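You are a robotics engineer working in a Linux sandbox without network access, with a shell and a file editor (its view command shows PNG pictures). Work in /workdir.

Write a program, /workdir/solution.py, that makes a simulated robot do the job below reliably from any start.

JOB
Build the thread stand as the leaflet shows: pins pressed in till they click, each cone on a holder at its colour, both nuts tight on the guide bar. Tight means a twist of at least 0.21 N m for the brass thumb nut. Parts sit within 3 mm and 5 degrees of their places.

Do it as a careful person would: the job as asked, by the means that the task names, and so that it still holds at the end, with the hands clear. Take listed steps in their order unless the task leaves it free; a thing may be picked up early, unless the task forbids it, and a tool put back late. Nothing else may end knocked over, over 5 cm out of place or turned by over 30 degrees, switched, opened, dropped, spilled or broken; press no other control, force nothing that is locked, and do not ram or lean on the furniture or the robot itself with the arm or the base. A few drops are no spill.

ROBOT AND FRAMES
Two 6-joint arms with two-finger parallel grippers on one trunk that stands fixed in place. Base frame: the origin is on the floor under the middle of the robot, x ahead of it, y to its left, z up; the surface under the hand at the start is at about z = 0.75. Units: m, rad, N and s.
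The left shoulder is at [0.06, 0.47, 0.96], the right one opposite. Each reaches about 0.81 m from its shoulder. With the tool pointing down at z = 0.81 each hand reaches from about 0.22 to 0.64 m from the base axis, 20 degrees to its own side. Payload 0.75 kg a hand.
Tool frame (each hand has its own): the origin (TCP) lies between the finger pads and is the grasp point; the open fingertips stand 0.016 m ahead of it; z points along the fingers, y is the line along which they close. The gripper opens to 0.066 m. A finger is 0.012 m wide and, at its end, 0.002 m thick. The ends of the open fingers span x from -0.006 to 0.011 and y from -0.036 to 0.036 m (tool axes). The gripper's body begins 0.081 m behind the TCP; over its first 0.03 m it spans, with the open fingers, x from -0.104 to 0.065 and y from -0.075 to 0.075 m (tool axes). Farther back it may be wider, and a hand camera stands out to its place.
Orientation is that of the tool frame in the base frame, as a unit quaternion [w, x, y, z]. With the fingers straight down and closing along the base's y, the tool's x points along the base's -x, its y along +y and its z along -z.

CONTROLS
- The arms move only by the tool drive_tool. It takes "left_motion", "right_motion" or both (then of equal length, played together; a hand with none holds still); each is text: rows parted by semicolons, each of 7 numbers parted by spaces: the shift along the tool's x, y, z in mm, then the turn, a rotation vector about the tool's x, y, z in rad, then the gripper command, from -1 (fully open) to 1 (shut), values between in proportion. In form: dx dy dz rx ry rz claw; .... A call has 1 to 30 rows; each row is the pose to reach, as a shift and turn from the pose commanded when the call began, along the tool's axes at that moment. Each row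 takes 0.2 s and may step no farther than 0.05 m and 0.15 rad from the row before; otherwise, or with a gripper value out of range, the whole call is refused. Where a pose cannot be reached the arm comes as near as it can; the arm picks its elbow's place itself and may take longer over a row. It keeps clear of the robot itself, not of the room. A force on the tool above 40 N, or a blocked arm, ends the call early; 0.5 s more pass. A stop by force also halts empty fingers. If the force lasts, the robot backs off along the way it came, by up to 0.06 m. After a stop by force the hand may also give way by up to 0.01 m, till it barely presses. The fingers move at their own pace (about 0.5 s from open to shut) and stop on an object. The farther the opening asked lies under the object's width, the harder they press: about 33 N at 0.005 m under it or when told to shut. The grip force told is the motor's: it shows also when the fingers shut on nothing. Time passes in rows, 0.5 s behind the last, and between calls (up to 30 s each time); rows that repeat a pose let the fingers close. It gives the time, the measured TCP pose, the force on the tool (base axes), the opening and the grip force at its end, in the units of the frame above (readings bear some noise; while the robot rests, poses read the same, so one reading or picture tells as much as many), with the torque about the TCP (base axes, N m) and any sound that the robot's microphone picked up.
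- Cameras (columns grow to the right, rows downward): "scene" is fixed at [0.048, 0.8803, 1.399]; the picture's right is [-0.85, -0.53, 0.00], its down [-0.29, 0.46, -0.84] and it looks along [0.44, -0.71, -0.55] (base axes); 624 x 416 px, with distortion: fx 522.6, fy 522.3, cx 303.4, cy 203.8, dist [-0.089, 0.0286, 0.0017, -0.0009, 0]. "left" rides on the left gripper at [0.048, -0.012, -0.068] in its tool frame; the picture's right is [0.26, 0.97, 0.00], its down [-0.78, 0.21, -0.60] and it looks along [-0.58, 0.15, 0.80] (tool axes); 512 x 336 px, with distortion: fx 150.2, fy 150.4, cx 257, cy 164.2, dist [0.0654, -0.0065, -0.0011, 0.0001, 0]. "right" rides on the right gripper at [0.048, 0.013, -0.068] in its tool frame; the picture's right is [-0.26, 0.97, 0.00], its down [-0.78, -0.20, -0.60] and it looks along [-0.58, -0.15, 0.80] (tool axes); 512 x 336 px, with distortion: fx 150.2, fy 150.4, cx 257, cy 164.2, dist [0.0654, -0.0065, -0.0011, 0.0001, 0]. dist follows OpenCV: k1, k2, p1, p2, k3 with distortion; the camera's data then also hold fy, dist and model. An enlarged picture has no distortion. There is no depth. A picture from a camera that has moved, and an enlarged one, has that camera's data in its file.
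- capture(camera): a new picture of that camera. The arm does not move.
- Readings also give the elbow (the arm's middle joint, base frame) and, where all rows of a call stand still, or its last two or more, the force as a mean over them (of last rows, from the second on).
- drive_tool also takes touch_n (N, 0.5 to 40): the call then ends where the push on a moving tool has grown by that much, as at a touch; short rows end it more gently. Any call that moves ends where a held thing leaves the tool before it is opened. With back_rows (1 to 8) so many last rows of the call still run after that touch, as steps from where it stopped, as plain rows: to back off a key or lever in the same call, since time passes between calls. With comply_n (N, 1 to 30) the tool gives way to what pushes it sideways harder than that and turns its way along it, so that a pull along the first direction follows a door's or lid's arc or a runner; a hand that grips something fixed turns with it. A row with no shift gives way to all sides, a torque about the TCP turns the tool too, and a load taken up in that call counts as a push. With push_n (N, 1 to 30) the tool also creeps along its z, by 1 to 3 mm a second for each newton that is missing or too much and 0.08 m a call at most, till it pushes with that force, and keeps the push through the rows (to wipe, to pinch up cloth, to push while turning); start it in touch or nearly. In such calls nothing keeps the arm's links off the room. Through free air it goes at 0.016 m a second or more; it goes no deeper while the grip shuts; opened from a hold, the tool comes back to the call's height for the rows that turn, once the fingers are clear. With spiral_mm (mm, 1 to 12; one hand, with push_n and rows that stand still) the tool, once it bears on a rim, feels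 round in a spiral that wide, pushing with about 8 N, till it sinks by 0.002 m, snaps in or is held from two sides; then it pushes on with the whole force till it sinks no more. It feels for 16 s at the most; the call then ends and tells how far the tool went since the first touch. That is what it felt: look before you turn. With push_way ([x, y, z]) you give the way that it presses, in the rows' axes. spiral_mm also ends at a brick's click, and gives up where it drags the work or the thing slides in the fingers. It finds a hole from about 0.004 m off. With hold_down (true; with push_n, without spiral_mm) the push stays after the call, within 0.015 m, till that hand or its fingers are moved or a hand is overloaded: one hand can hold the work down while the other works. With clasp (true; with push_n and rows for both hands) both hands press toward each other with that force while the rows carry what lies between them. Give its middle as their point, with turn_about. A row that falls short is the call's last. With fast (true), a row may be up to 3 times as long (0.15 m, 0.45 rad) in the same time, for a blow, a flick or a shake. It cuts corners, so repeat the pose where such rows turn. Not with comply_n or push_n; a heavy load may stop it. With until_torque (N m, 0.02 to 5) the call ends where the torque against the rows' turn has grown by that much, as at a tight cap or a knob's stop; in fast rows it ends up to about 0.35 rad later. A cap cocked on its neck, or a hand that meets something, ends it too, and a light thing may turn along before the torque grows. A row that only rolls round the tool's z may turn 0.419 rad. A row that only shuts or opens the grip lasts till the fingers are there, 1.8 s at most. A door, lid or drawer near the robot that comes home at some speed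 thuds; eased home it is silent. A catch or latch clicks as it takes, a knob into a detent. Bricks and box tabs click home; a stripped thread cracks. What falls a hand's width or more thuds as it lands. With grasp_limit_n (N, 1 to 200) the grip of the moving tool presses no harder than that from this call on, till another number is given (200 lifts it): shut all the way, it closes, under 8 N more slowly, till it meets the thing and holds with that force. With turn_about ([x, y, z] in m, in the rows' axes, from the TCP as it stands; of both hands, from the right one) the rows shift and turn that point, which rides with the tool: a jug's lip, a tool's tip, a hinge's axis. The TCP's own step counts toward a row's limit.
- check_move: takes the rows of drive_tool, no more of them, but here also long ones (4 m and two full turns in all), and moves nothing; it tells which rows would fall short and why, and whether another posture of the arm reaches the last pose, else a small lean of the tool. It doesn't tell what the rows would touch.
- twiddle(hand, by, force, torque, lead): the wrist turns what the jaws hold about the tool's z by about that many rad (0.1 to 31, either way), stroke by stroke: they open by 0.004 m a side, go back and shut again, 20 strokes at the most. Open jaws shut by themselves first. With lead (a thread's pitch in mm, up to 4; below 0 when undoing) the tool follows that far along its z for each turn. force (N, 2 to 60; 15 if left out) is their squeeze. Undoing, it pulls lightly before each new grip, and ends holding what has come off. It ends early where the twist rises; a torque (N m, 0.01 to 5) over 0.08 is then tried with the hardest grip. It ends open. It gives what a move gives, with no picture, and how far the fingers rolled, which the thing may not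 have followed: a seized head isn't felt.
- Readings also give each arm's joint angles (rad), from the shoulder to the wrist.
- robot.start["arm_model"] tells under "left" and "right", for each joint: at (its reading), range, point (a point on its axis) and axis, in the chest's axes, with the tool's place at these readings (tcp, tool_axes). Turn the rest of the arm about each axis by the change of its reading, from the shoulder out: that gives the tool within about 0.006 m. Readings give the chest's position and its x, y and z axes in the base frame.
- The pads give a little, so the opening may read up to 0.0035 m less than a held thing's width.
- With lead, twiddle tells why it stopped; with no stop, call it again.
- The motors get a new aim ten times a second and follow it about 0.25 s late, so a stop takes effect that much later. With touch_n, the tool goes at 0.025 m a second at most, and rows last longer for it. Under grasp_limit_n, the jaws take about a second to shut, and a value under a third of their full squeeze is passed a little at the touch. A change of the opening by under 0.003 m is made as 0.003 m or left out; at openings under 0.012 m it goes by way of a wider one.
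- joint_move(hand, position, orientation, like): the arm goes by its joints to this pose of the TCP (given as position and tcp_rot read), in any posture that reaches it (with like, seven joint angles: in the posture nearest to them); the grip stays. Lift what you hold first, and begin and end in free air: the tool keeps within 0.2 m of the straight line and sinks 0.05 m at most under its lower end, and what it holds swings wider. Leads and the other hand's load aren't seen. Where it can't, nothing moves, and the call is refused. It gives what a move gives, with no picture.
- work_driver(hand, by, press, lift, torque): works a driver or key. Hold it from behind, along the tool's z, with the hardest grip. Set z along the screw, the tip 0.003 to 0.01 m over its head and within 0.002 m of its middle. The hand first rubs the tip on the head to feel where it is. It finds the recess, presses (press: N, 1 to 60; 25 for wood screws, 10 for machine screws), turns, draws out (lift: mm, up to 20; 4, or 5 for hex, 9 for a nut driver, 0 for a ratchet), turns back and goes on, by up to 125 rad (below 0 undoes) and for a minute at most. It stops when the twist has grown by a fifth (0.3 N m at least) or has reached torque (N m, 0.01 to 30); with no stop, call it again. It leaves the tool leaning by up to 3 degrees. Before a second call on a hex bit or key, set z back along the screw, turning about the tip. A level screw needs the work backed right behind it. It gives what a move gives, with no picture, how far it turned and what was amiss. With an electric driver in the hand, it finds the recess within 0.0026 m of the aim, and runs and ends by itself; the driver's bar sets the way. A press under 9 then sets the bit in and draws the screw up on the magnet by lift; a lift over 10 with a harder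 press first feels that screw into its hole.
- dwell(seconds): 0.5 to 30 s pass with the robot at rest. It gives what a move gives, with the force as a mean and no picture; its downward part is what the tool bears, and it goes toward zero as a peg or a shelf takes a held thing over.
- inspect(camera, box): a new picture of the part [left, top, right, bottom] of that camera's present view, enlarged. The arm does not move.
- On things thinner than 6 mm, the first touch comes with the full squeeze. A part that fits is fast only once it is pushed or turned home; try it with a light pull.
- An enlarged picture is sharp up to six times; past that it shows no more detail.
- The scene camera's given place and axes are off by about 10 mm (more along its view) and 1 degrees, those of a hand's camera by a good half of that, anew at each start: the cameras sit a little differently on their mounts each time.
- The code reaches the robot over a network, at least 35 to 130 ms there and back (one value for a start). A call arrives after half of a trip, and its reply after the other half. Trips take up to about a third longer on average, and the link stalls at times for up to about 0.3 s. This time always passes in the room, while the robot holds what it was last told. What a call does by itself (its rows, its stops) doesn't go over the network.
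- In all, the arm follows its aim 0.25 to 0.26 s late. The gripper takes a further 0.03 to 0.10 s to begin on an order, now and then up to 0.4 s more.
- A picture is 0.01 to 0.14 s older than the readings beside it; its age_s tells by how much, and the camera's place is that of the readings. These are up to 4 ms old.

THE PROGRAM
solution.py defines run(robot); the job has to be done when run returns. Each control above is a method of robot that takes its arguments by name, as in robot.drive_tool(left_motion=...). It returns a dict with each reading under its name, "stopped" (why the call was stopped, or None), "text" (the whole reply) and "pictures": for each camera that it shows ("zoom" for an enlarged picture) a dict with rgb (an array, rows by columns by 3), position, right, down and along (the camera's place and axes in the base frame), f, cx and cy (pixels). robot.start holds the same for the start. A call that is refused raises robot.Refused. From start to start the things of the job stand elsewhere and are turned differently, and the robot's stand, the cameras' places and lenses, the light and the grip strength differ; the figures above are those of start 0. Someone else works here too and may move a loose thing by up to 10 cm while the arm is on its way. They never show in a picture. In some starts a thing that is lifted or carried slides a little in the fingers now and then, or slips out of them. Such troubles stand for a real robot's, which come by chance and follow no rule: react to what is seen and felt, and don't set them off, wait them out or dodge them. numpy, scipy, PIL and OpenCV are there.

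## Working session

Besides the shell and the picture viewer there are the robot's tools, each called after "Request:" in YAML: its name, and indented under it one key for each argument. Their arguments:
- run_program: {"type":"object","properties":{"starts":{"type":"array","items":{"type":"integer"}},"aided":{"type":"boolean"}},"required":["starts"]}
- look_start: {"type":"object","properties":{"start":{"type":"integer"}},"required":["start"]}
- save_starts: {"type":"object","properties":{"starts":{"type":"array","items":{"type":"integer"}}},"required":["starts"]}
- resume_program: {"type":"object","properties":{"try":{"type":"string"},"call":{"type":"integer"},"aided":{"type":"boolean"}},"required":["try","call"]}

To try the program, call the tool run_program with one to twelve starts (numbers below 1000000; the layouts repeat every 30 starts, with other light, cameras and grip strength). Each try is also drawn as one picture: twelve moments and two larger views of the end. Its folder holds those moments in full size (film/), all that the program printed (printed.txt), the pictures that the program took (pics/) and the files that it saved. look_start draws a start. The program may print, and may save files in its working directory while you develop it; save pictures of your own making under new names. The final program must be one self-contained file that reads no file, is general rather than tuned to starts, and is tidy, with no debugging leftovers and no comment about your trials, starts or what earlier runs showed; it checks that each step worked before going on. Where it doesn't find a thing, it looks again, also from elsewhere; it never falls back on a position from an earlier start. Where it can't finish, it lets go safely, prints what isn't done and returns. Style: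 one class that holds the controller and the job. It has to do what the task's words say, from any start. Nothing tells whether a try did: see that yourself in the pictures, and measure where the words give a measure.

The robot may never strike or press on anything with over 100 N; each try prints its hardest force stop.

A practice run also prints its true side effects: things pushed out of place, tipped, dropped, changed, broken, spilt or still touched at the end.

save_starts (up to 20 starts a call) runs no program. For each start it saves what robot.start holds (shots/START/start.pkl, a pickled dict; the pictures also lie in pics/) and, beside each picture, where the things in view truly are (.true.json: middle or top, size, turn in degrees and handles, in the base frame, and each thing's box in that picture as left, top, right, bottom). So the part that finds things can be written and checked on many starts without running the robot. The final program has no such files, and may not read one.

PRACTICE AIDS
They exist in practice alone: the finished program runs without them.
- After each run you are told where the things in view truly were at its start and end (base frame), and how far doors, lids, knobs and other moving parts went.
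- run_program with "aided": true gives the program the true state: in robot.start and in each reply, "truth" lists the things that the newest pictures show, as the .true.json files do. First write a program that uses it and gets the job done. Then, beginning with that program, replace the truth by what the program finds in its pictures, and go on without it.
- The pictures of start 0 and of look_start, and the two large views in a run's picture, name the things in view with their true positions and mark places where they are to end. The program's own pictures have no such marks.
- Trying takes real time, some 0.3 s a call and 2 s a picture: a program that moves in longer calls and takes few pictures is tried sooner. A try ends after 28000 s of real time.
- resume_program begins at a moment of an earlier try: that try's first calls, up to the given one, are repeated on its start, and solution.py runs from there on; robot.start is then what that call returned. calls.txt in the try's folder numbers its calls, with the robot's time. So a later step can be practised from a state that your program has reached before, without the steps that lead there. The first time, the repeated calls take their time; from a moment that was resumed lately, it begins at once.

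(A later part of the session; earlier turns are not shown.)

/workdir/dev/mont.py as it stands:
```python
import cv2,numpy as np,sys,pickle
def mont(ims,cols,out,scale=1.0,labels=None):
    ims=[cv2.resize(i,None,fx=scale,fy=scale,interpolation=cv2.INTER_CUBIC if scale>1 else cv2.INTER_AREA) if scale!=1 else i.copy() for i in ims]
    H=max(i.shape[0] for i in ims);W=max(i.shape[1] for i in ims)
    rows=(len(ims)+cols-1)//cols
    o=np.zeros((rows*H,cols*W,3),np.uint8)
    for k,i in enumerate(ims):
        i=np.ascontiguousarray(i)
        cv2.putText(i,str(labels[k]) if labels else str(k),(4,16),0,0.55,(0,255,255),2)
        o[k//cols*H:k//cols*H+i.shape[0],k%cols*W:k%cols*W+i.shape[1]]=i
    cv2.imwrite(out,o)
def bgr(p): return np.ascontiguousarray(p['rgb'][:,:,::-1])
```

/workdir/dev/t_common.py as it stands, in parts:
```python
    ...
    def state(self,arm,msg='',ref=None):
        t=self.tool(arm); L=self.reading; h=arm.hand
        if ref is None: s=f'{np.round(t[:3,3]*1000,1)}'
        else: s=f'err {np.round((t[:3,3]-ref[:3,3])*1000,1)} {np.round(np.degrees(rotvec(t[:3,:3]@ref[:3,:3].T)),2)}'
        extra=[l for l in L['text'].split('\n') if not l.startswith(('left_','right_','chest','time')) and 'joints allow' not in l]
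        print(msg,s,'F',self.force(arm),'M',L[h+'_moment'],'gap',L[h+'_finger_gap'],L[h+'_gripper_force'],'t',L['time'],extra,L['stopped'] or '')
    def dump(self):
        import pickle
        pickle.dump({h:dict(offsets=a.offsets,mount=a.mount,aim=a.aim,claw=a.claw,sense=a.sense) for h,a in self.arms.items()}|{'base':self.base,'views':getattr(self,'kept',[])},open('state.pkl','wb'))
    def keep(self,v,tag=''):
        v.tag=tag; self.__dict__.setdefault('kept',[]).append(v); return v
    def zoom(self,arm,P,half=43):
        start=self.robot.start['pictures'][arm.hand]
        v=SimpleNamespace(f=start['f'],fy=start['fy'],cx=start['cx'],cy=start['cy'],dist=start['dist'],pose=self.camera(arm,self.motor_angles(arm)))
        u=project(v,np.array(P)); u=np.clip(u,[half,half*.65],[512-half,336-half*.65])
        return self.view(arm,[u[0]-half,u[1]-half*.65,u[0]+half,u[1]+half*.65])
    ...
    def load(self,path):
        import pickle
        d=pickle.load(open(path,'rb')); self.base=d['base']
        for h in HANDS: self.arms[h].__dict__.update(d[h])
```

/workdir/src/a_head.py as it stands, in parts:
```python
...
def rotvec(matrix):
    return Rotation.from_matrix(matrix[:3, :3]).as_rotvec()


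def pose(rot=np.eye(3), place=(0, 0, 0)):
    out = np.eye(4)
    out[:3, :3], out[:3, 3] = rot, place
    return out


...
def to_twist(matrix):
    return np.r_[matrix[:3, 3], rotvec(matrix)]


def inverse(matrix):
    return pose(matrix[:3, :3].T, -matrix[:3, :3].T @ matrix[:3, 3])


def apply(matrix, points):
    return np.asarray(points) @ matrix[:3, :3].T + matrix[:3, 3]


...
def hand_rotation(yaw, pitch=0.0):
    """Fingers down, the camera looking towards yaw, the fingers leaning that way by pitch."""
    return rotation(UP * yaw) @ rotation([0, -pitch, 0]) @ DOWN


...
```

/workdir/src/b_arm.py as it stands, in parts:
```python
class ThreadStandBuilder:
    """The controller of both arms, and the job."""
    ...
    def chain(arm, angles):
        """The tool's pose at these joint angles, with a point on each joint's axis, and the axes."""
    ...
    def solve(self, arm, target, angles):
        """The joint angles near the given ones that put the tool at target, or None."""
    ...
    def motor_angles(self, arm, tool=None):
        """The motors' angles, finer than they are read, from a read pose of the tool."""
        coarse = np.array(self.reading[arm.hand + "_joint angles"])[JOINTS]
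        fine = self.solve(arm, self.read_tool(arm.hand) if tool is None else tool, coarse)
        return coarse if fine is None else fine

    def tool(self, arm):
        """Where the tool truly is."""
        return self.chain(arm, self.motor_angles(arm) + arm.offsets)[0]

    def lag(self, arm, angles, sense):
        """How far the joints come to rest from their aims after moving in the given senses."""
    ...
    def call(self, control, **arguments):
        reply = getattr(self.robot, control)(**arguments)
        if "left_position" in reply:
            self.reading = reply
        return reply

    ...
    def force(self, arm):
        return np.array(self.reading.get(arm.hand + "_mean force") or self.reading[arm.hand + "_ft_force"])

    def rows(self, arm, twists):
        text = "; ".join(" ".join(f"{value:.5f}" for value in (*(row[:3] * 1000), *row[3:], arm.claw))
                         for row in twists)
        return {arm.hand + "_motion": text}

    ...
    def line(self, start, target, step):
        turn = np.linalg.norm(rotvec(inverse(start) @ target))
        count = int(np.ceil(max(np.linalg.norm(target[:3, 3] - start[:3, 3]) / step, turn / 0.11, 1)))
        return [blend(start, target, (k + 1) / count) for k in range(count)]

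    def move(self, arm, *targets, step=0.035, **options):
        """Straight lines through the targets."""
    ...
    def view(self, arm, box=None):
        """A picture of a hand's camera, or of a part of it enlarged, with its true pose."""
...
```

View /workdir/v/a.png

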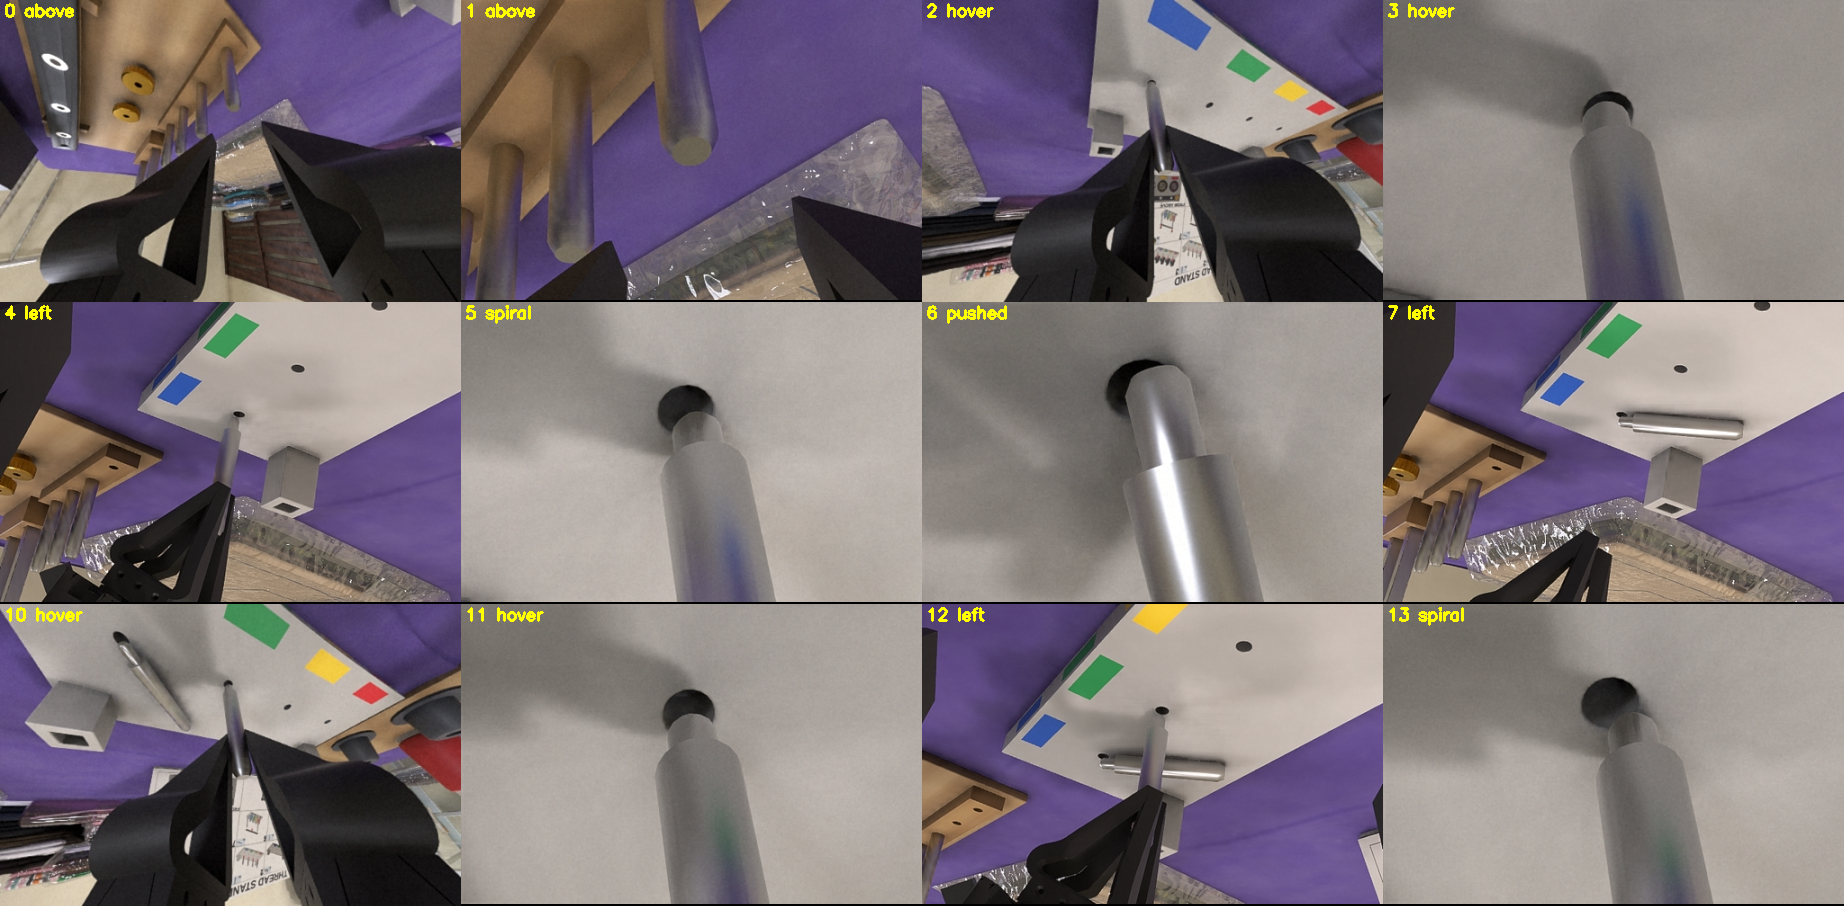

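```bash
cd /workdir; cat > dev/e6.py <<'EOF'

def run(robot):
    import pickle
    s=ThreadStandBuilder(robot); R=s.arms['right']
    P=pose(hand_rotation(0.5,0.3),[0.4,-0.15,0.95])
    robot.joint_move(hand='right',position=list(P[:3,3]),orientation=list(np.roll(Rotation.from_matrix(P[:3,:3]).as_quat(),1)))
    s.call('dwell',seconds=0.5)
    C=P; qc=s.solve(R,P,s.motor_angles(R)); out=[]
    sg=np.array([1,1,-1,1,1,1])
    def go(qs,tag):
        nonlocal C,qc
        s.call('drive_tool',**s.rows(R,[to_twist(inverse(C)@s.chain(R,q)[0]) for q in qs])); qc=qs[-1]; C=s.chain(R,qc)[0]
        out.append((tag,qc,s.motor_angles(R),s.force(R)))
    go([qc+sg*0.03],'pre')
    for k in range(70): go([qc+sg*0.0005],'a')
    for k in range(25): go([qc+sg*0.002],'b')
    for k in range(15): go([qc+sg*0.001*j for j in range(1,11)],'c')
    for k in range(15): go([qc+sg*0.01]*6,'d')
    for k in range(15): go([qc+sg*0.01*np.array([1,0,0,0,0,0])],'e')
    pickle.dump(out,open('fr.pkl','wb'))
EOF
cat src/a_head.py src/b_arm.py dev/t_common.py dev/e6.py > solution.py; python3 -c "import matplotlib; print(matplotlib.__version__)"
```

```text
Traceback (most recent call last):
  File "<string>", line 1, in <module>
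    import matplotlib; print(matplotlib.__version__)
    ^^^^^^^^^^^^^^^^^
ModuleNotFoundError: No module named 'matplotlib'
```

Request:
run_program:
  starts: [18]

```text
start 18: the program ran to its end; ended at 151 s after 143 calls; force stops 0; side effects: none; picture: runs/011_start18/film.png
truly, at the start (base frame, m): thread stand base middle [0.391, -0.046, 0.778], turned -89.0 degrees; cone holder middle [0.24, 0.175, 0.779], turned -90.0 degrees; red thread cone middle [0.347, 0.267, 0.811], turned -46.0 degrees; cone holder middle [0.32, 0.175, 0.779], turned -90.0 degrees; yellow thread cone middle [0.24, 0.265, 0.811], turned -90.0 degrees; cone holder middle [0.4, 0.175, 0.779], turned -90.0 degrees; green thread cone middle [0.516, 0.321, 0.807], turned 74.0 degrees; cone holder middle [0.517, 0.168, 0.779], turned -2.0 degrees; blue thread cone middle [0.244, 0.367, 0.803], turned 16.0 degrees; square mast middle [0.323, -0.5, 0.861], turned -96.0 degrees; square mast middle [0.317, -0.563, 0.861], turned -96.0 degrees; thread guide bar middle [0.224, -0.425, 0.772], turned -96.0 degrees; spool pin middle [0.343, -0.305, 0.8], turned -96.0 degrees; spool pin middle [0.339, -0.349, 0.8], turned -96.0 degrees; spool pin middle [0.334, -0.394, 0.8], turned -96.0 degrees; spool pin middle [0.329, -0.439, 0.8], turned -96.0 degrees
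truly, at the end (base frame, m): thread stand base middle [0.391, -0.046, 0.778], turned -89.0 degrees; cone holder middle [0.24, 0.175, 0.779], turned -90.0 degrees; red thread cone middle [0.347, 0.267, 0.811], turned -46.0 degrees; cone holder middle [0.32, 0.175, 0.779], turned -90.0 degrees; yellow thread cone middle [0.24, 0.265, 0.811], turned -90.0 degrees; cone holder middle [0.4, 0.175, 0.779], turned -90.0 degrees; green thread cone middle [0.516, 0.321, 0.807], turned 74.0 degrees; cone holder middle [0.517, 0.168, 0.779], turned -2.0 degrees; blue thread cone middle [0.244, 0.367, 0.803], turned 16.0 degrees; square mast middle [0.323, -0.5, 0.861], turned -96.0 degrees; square mast middle [0.317, -0.563, 0.861], turned -96.0 degrees; thread guide bar middle [0.224, -0.425, 0.772], turned -96.0 degrees; spool pin middle [0.343, -0.305, 0.8], turned -96.0 degrees; spool pin middle [0.339, -0.349, 0.8], turned -96.0 degrees; spool pin middle [0.334, -0.394, 0.8], turned -96.0 degrees; spool pin middle [0.329, -0.439, 0.8], turned -96.0 degrees
```

```bash
cd /workdir; python3 -c "
import pickle,numpy as np,cv2
o=pickle.load(open('runs/011_start18/fr.pkl','rb'))
E=np.array([(x[2]-x[1])*1000 for x in o]); Q=np.array([x[2]-o[0][2] for x in o])*1000
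im=np.full((900,1440,3),255,np.uint8)
for j in range(6):
    y0=75+150*j; m=E[:,j].mean()
    cv2.line(im,(0,y0),(1440,y0),(200,200,200))
    for d in (-5,5): cv2.line(im,(0,y0+d*10),(1440,y0+d*10),(230,230,230))
    pts=np.c_[10+np.arange(len(E))*10,y0-(E[:,j]-m)*10].astype(np.int32)
    cv2.polylines(im,[pts],False,(200,0,0),1,cv2.LINE_AA)
    for p in pts: cv2.circle(im,tuple(int(v) for v in p),2,(0,0,200),-1)
    cv2.putText(im,f'j{j} {m:.1f}',(2,y0-55),0,0.5,(0,0,0))
for k in (71,96,111,126): cv2.line(im,(5+k*10,0),(5+k*10,900),(0,160,0))
cv2.imwrite('v/a.png',im)
"
```

```text
(no output)
```

View /workdir/v/a.png

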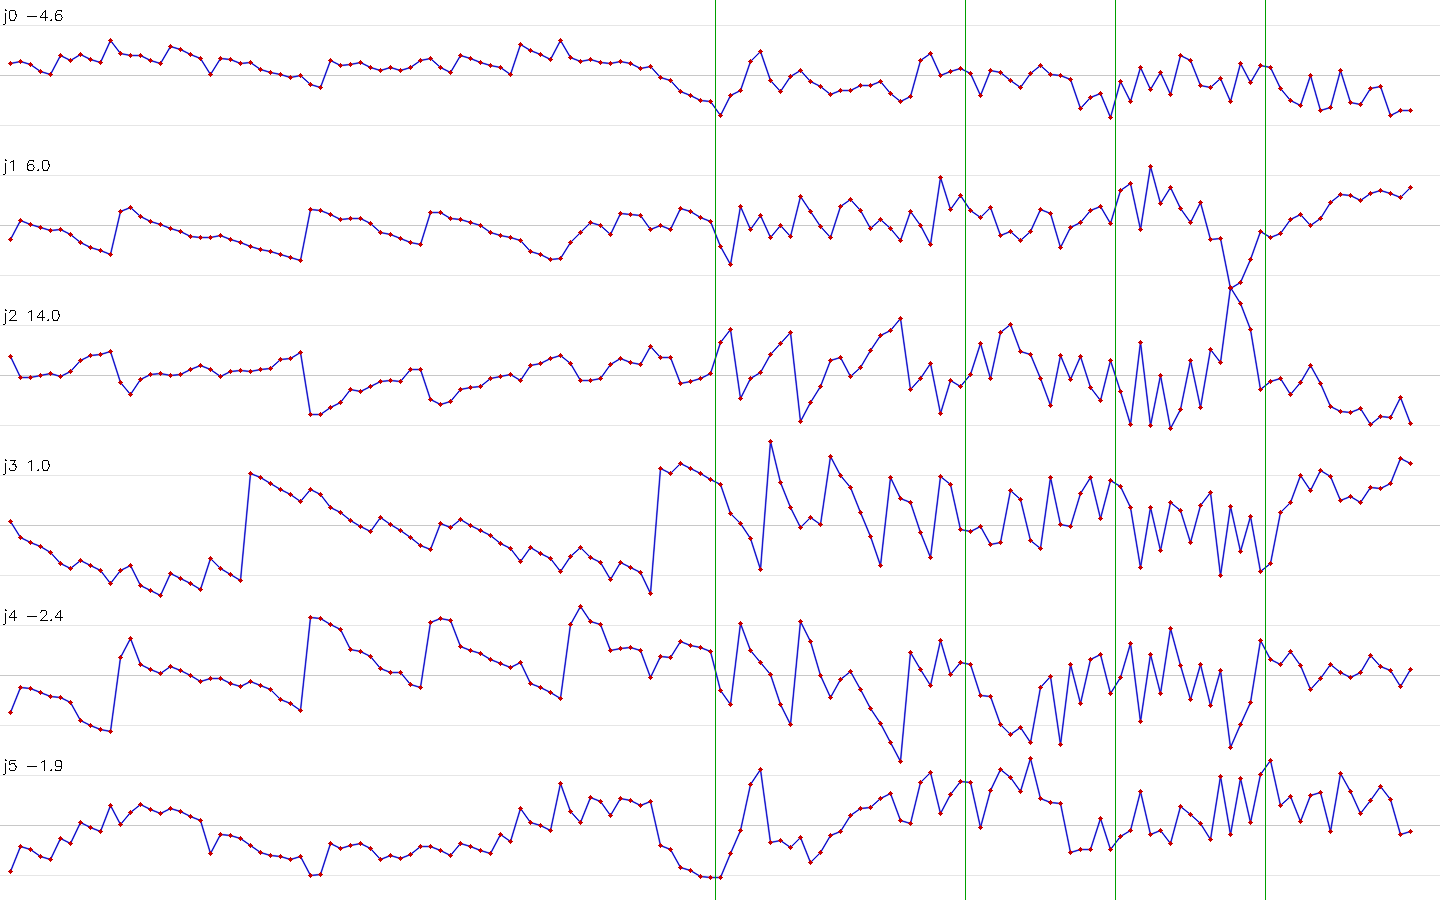

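```bash
cd /workdir; cat > dev/off.py <<'EOF'
import sys,pickle,glob,os
sys.path.insert(0,'/workdir/dev')
src=''.join(open(f).read() for f in sorted(glob.glob('/workdir/src/*.py')) if not os.path.basename(f).startswith('z'))
exec(compile(src,'/workdir/dev/_all.py','exec')); open('/workdir/dev/_all.py','w').write(src)
from mont import mont
class Fake:
    def __init__(s,n): s.start=pickle.load(open(f'/workdir/shots/{n}/start.pkl','rb'))
def builder(n): return ThreadStandBuilder(Fake(n))
def bgr(v): return np.ascontiguousarray(v.rgb.astype(np.uint8)[:,:,::-1])
def draw(v,uv,ok=None,scale=2,im=None,col=None):
    if im is None: im=cv2.resize(bgr(v),None,fx=scale,fy=scale,interpolation=cv2.INTER_CUBIC)
    for i,q in enumerate(np.reshape(uv,(-1,2))):
        if abs(q).max()<3000: cv2.circle(im,tuple(int(x) for x in ((q+.5)*scale-.5)*16),int(16*1.2),col or ((0,255,0) if ok is None or ok[i] else (0,0,255)),-1,cv2.LINE_AA,4)
    return im
np.set_printoptions(suppress=True,linewidth=170)
EOF
python3 -c "
import sys; sys.path.insert(0,'dev')
from off import *
s=builder(18); R=s.arms['right']
o=pickle.load(open('runs/011_start18/fr.pkl','rb'))
sg=np.array([1,1,-1,1,1,1])
E=[]
for t,qc,q,F in o:
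    A=s.chain(R,qc+s.lag(R,qc,sg))[0]; B=s.chain(R,q)[0]
    E.append(np.r_[B[:3,3]-A[:3,3],rotvec(B[:3,:3]@A[:3,:3].T),apply(B,[0,0,.065])-apply(A,[0,0,.065])]*1000)
E=np.array(E)
im=np.full((900,1440,3),255,np.uint8)
for j,k in enumerate((0,1,2,3,4,5)):
    y0=75+150*j; m=E[:,k].mean(); sc=30 if j<3 else 8
    cv2.line(im,(0,y0),(1440,y0),(200,200,200))
    for d in (-1,1): cv2.line(im,(0,y0+d*30),(1440,y0+d*30),(230,230,230))
    pts=np.c_[10+np.arange(len(E))*10,y0-(E[:,k]-m)*sc].astype(np.int32)
    cv2.polylines(im,[pts],False,(200,0,0),1,cv2.LINE_AA)
    for p in pts: cv2.circle(im,tuple(int(v) for v in p),2,(0,0,200),-1)
    cv2.putText(im,f'{k} {m:.1f}',(2,y0-55),0,0.5,(0,0,0))
for k in (71,96,111,126): cv2.line(im,(5+k*10,0),(5+k*10,900),(0,160,0))
cv2.imwrite('v/a.png',im)
for a,b in ((1,71),(71,96),(96,111),(111,126),(126,141)): print(np.round(E[a:b].std(0),2))
"
```

```text
[0.41 0.46 0.54 2.78 3.4  1.41 0.56 0.6  0.57]
[0.47 0.49 0.58 2.58 2.61 2.14 0.57 0.52 0.59]
[0.36 0.56 0.56 2.47 2.8  2.25 0.44 0.67 0.57]
[0.58 0.56 0.8  2.25 2.5  1.5  0.6  0.58 0.81]
[0.54 0.41 0.33 1.04 2.29 1.44 0.53 0.44 0.31]
```

View /workdir/v/a.png

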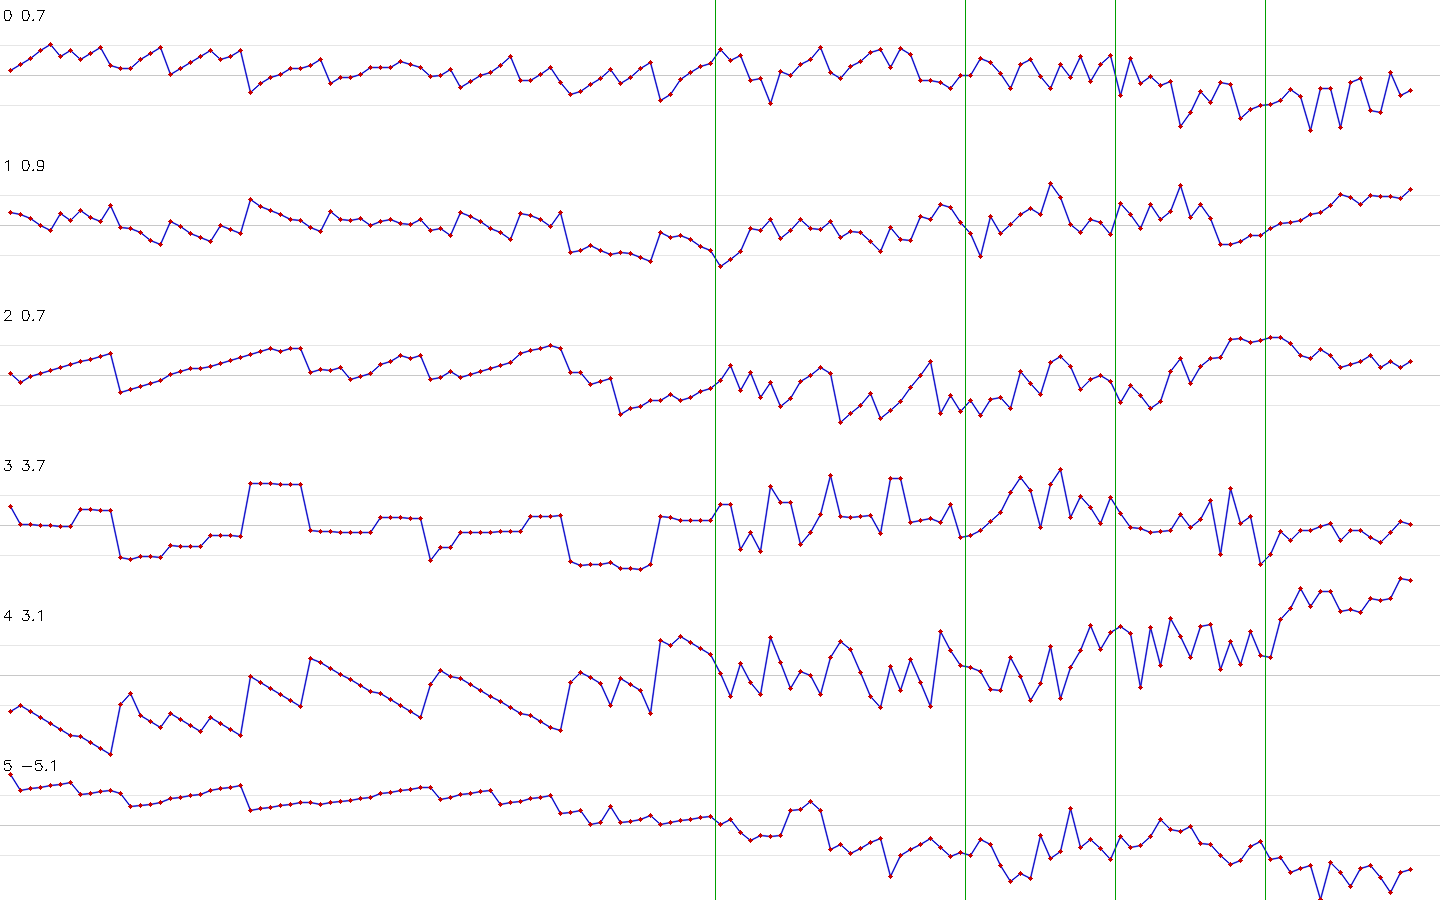

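```bash
cd /workdir; cat > dev/e7.py <<'EOF'

def run(robot):
    import time; t0=time.time()
    s=ThreadStandBuilder(robot); R=s.arms['right']; Lf=s.arms['left']
    s.load('/workdir/runs/010_start18/state.pkl')
    for a in (R,Lf): a.aim=None; a.claw=-1; a.sense=np.zeros(6)
    s.move(Lf,pose(hand_rotation(0),[0.3,0.45,1.08]))
    s.move(R,pose(hand_rotation(0),[0.3,-0.2,1.1]))
    def look(arm,P,yaw,pitch,dist,tag,half=55,wide=False):
        Rm=hand_rotation(np.radians(yaw),np.radians(pitch))
        T=pose(Rm,np.array(P)-Rm@np.array([0.035,0,dist]))
        s.move(arm,pose(s.tool(arm)[:3,:3],[*s.tool(arm)[:2,3],1.05]),pose(Rm,[*T[:2,3],1.05]),T); s.call('dwell',seconds=0.5)
        if wide: s.keep(s.view(arm),tag)
        s.keep(s.zoom(arm,P,half),tag); s.state(arm,tag)
    look(R,[0.343,-0.305,0.80],-60,50,0.09,'pin',55,True)
    look(R,[0.323,-0.5,0.955],-90,50,0.07,'masttop',43,True)
    s.keep(s.zoom(R,[0.323,-0.5,0.80],55),'mastfoot')
    look(R,[0.323,-0.5,0.96],-10,10,0.05,'masttop',43,True)
    look(R,[0.29,-0.34,0.77],-90,20,0.16,'nuts',43,True)
    s.keep(s.zoom(R,[0.238,-0.29,0.776],43),'barend')
    s.move(R,pose(hand_rotation(0),[0.3,-0.3,1.1]))
    s.keep(s.view(R),'top')
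    s.move(R,pose(hand_rotation(-0.3),[0.42,-0.42,1.1]))
    s.keep(s.view(R),'top')
    look(Lf,[0.517,0.168,0.78],-45,40,0.09,'holder',50,True)
    look(Lf,[0.517,0.168,0.78],-45,0,0.08,'holder',50)
    look(Lf,[0.347,0.267,0.81],-80,50,0.12,'cone',70,True)
    look(Lf,[0.347,0.267,0.83],-30,0,0.09,'cone',60)
    s.move(Lf,pose(hand_rotation(0),[0.3,0.45,1.08]))
    s.move(Lf,pose(hand_rotation(-0.5),[0.42,0.3,1.1])); s.keep(s.view(Lf),'top')
    s.dump()
    print('wall',time.time()-t0)
EOF
cat src/a_head.py src/b_arm.py dev/t_common.py dev/e7.py > solution.py
```

```text
(no output)
```

Request:
run_program:
  starts: [18]
  aided: true

```text
start 18: the program crashed; ended at 35 s after 28 calls; force stops 0; side effects: none; picture: runs/012_start18/film.png
truly, at the start (base frame, m): thread stand base middle [0.391, -0.046, 0.778], turned -89.0 degrees; cone holder middle [0.24, 0.175, 0.779], turned -90.0 degrees; red thread cone middle [0.347, 0.267, 0.811], turned -46.0 degrees; cone holder middle [0.32, 0.175, 0.779], turned -90.0 degrees; yellow thread cone middle [0.24, 0.265, 0.811], turned -90.0 degrees; cone holder middle [0.4, 0.175, 0.779], turned -90.0 degrees; green thread cone middle [0.516, 0.321, 0.807], turned 74.0 degrees; cone holder middle [0.517, 0.168, 0.779], turned -2.0 degrees; blue thread cone middle [0.244, 0.367, 0.803], turned 16.0 degrees; square mast middle [0.323, -0.5, 0.861], turned -96.0 degrees; square mast middle [0.317, -0.563, 0.861], turned -96.0 degrees; thread guide bar middle [0.224, -0.425, 0.772], turned -96.0 degrees; spool pin middle [0.343, -0.305, 0.8], turned -96.0 degrees; spool pin middle [0.339, -0.349, 0.8], turned -96.0 degrees; spool pin middle [0.334, -0.394, 0.8], turned -96.0 degrees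; spool pin middle [0.329, -0.439, 0.8], turned -96.0 degrees
truly, at the end (base frame, m): thread stand base middle [0.391, -0.046, 0.778], turned -89.0 degrees; cone holder middle [0.24, 0.175, 0.779], turned -90.0 degrees; red thread cone middle [0.347, 0.267, 0.811], turned -46.0 degrees; cone holder middle [0.32, 0.175, 0.779], turned -90.0 degrees; yellow thread cone middle [0.24, 0.265, 0.811], turned -90.0 degrees; cone holder middle [0.4, 0.175, 0.779], turned -90.0 degrees; green thread cone middle [0.516, 0.321, 0.807], turned 74.0 degrees; cone holder middle [0.517, 0.168, 0.779], turned -2.0 degrees; blue thread cone middle [0.244, 0.367, 0.803], turned 16.0 degrees; square mast middle [0.323, -0.5, 0.861], turned -96.0 degrees; square mast middle [0.317, -0.563, 0.861], turned -96.0 degrees; thread guide bar middle [0.224, -0.425, 0.772], turned -96.0 degrees; spool pin middle [0.343, -0.305, 0.8], turned -96.0 degrees; spool pin middle [0.339, -0.349, 0.8], turned -96.0 degrees; spool pin middle [0.334, -0.394, 0.8], turned -96.0 degrees; spool pin middle [0.329, -0.439, 0.8], turned -96.0 degrees
pin [ 321.  -267.2  884. ] F [0.41 0.82 2.13] M [-0.15, 0.08, -0.09] gap 0.0659 0.0 t 9.8 [] 
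masttop [ 323.  -470.2 1023.3] F [0.33 0.45 2.21] M [-0.13, 0.08, -0.06] gap 0.0659 0.1 t 13.9 [] 
masttop [ 349.  -504.5 1016. ] F [0.31 0.5  2.63] M [-0.04, 0.19, -0.01] gap 0.0659 0.0 t 19.1 [] 
nuts [ 288.5 -318.1  929.6] F [0.78 0.19 2.2 ] M [-0.08, 0.14, -0.06] gap 0.0659 0.0 t 24.4 [] 
holder [495.1 189.7 868.7] F [ 0.92 -0.19  2.35] M [0.06, 0.09, -0.12] gap 0.0659 0.0 t 34.8 [] 
Traceback (most recent call last):
  File "solution.py", line 482, in run
    look(Lf,[0.517,0.168,0.78],-45,0,0.08,'holder',50)
    ~~~~^^^^^^^^^^^^^^^^^^^^^^^^^^^^^^^^^^^^^^^^^^^^^^
  File "solution.py", line 468, in look
    s.move(arm,pose(s.tool(arm)[:3,:3],[*s.tool(arm)[:2,3],1.05]),pose(Rm,[*T[:2,3],1.05]),T); s.call('dwell',seconds=0.5)
    ~~~~~~^^^^^^^^^^^^^^^^^^^^^^^^^^^^^^^^^^^^^^^^^^^^^^^^^^^^^^^^^^^^^^^^^^^^^^^^^^^^^^^^^^^
  File "solution.py", line 351, in move
    reply = self.follow(arm, path[1:], **options)
  File "solution.py", line 314, in follow
    raise Unfinished(f"the {arm.hand} arm does not reach {np.round(target[:3, 3], 3)}")
<run_path>.Unfinished: the left arm does not reach [0.535 0.15  1.05 ]
```

```bash
cd /workdir; cat > dev/t_run.py <<'EOF'

def run(robot):
    import time,traceback; t0=time.time()
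    s=ThreadStandBuilder(robot)
    try: main(s,s.arms['right'],s.arms['left'])
    except Exception: traceback.print_exc()
    s.dump(); print('wall',time.time()-t0)
EOF
cat > mk.sh <<'EOF'
#!/bin/bash
# usage: mk.sh dev/eN.py
cd /workdir; cat $(ls src/*.py | grep -v '/z') dev/t_common.py $1 dev/t_run.py > solution.py; python3 -m py_compile solution.py
EOF
chmod +x mk.sh
python3 - <<'EOF'
t=open('/workdir/dev/e7.py').read()
t=t.replace("""def run(robot):
    import time; t0=time.time()
    s=ThreadStandBuilder(robot); R=s.arms['right']; Lf=s.arms['left']
""","def main(s,R,Lf):\n").replace("""    s.dump()
    print('wall',time.time()-t0)
""","").replace("look(Lf,[0.517,0.168,0.78],-45,0,0.08","look(Lf,[0.40,0.175,0.78],-45,0,0.08").replace("[0.42,0.3,1.1]","[0.40,0.33,1.08]")
open('/workdir/dev/e7.py','w').write(t)
EOF
./mk.sh dev/e7.py
```

```text
(no output)
```

Request:
run_program:
  starts: [18]

```text
start 18: the program ran to its end; ended at 56 s after 41 calls; force stops 0; side effects: none; picture: runs/013_start18/film.png
truly, at the start (base frame, m): thread stand base middle [0.391, -0.046, 0.778], turned -89.0 degrees; cone holder middle [0.24, 0.175, 0.779], turned -90.0 degrees; red thread cone middle [0.347, 0.267, 0.811], turned -46.0 degrees; cone holder middle [0.32, 0.175, 0.779], turned -90.0 degrees; yellow thread cone middle [0.24, 0.265, 0.811], turned -90.0 degrees; cone holder middle [0.4, 0.175, 0.779], turned -90.0 degrees; green thread cone middle [0.516, 0.321, 0.807], turned 74.0 degrees; cone holder middle [0.517, 0.168, 0.779], turned -2.0 degrees; blue thread cone middle [0.244, 0.367, 0.803], turned 16.0 degrees; square mast middle [0.323, -0.5, 0.861], turned -96.0 degrees; square mast middle [0.317, -0.563, 0.861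], turned -96.0 degrees; thread guide bar middle [0.224, -0.425, 0.772], turned -96.0 degrees; spool pin middle [0.343, -0.305, 0.8], turned -96.0 degrees; spool pin middle [0.339, -0.349, 0.8], turned -96.0 degrees; spool pin middle [0.334, -0.394, 0.8], turned -96.0 degrees; spool pin middle [0.329, -0.439, 0.8], turned -96.0 degrees
truly, at the end (base frame, m): thread stand base middle [0.391, -0.046, 0.778], turned -89.0 degrees; cone holder middle [0.24, 0.175, 0.779], turned -90.0 degrees; red thread cone middle [0.347, 0.267, 0.811], turned -46.0 degrees; cone holder middle [0.32, 0.175, 0.779], turned -90.0 degrees; yellow thread cone middle [0.24, 0.265, 0.811], turned -90.0 degrees; cone holder middle [0.4, 0.175, 0.779], turned -90.0 degrees; green thread cone middle [0.516, 0.321, 0.807], turned 74.0 degrees; cone holder middle [0.517, 0.168, 0.779], turned -2.0 degrees; blue thread cone middle [0.244, 0.367, 0.803], turned 16.0 degrees; square mast middle [0.323, -0.5, 0.861], turned -96.0 degrees; square mast middle [0.317, -0.563, 0.861], turned -96.0 degrees; thread guide bar middle [0.224, -0.425, 0.772], turned -96.0 degrees; spool pin middle [0.343, -0.305, 0.8], turned -96.0 degrees; spool pin middle [0.339, -0.349, 0.8], turned -96.0 degrees; spool pin middle [0.334, -0.394, 0.8], turned -96.0 degrees; spool pin middle [0.329, -0.439, 0.8], turned -96.0 degrees
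pin [ 320.4 -267.6  883.3] F [-0.09  0.02  1.91] M [-0.02, 0.05, -0.08] gap 0.0659 0.1 t 9.9 [] 
masttop [ 322.5 -470.2 1023.6] F [0.2  0.43 2.39] M [-0.13, 0.08, -0.08] gap 0.0659 0.0 t 14.0 [] 
masttop [ 348.6 -504.6 1016.6] F [0.32 0.49 2.63] M [-0.04, 0.19, -0.01] gap 0.0659 0.0 t 19.2 [] 
nuts [ 288.9 -317.9  929.4] F [ 0.27 -0.11  2.05] M [-0.06, 0.11, -0.07] gap 0.0659 0.1 t 24.5 [] 
holder [494.3 190.1 867.9] F [-0.49  0.56  1.34] M [-0.04, 0.05, 0.03] gap 0.0659 0.2 t 35.2 [] 
holder [424.2 151.4 859.3] F [ 0.99 -1.16  2.36] M [0.11, 0.09, 0.0] gap 0.0659 0.1 t 40.7 [] 
cone [335.5 337.1 913. ] F [1.03 0.84 2.68] M [-0.04, 0.07, -0.16] gap 0.0659 0.1 t 46.6 [] 
cone [376.3 248.3 918.8] F [ 0.99 -0.28  2.6 ] M [0.06, 0.15, -0.01] gap 0.0659 0.1 t 52.3 [] 
wall 47.40454387664795
```

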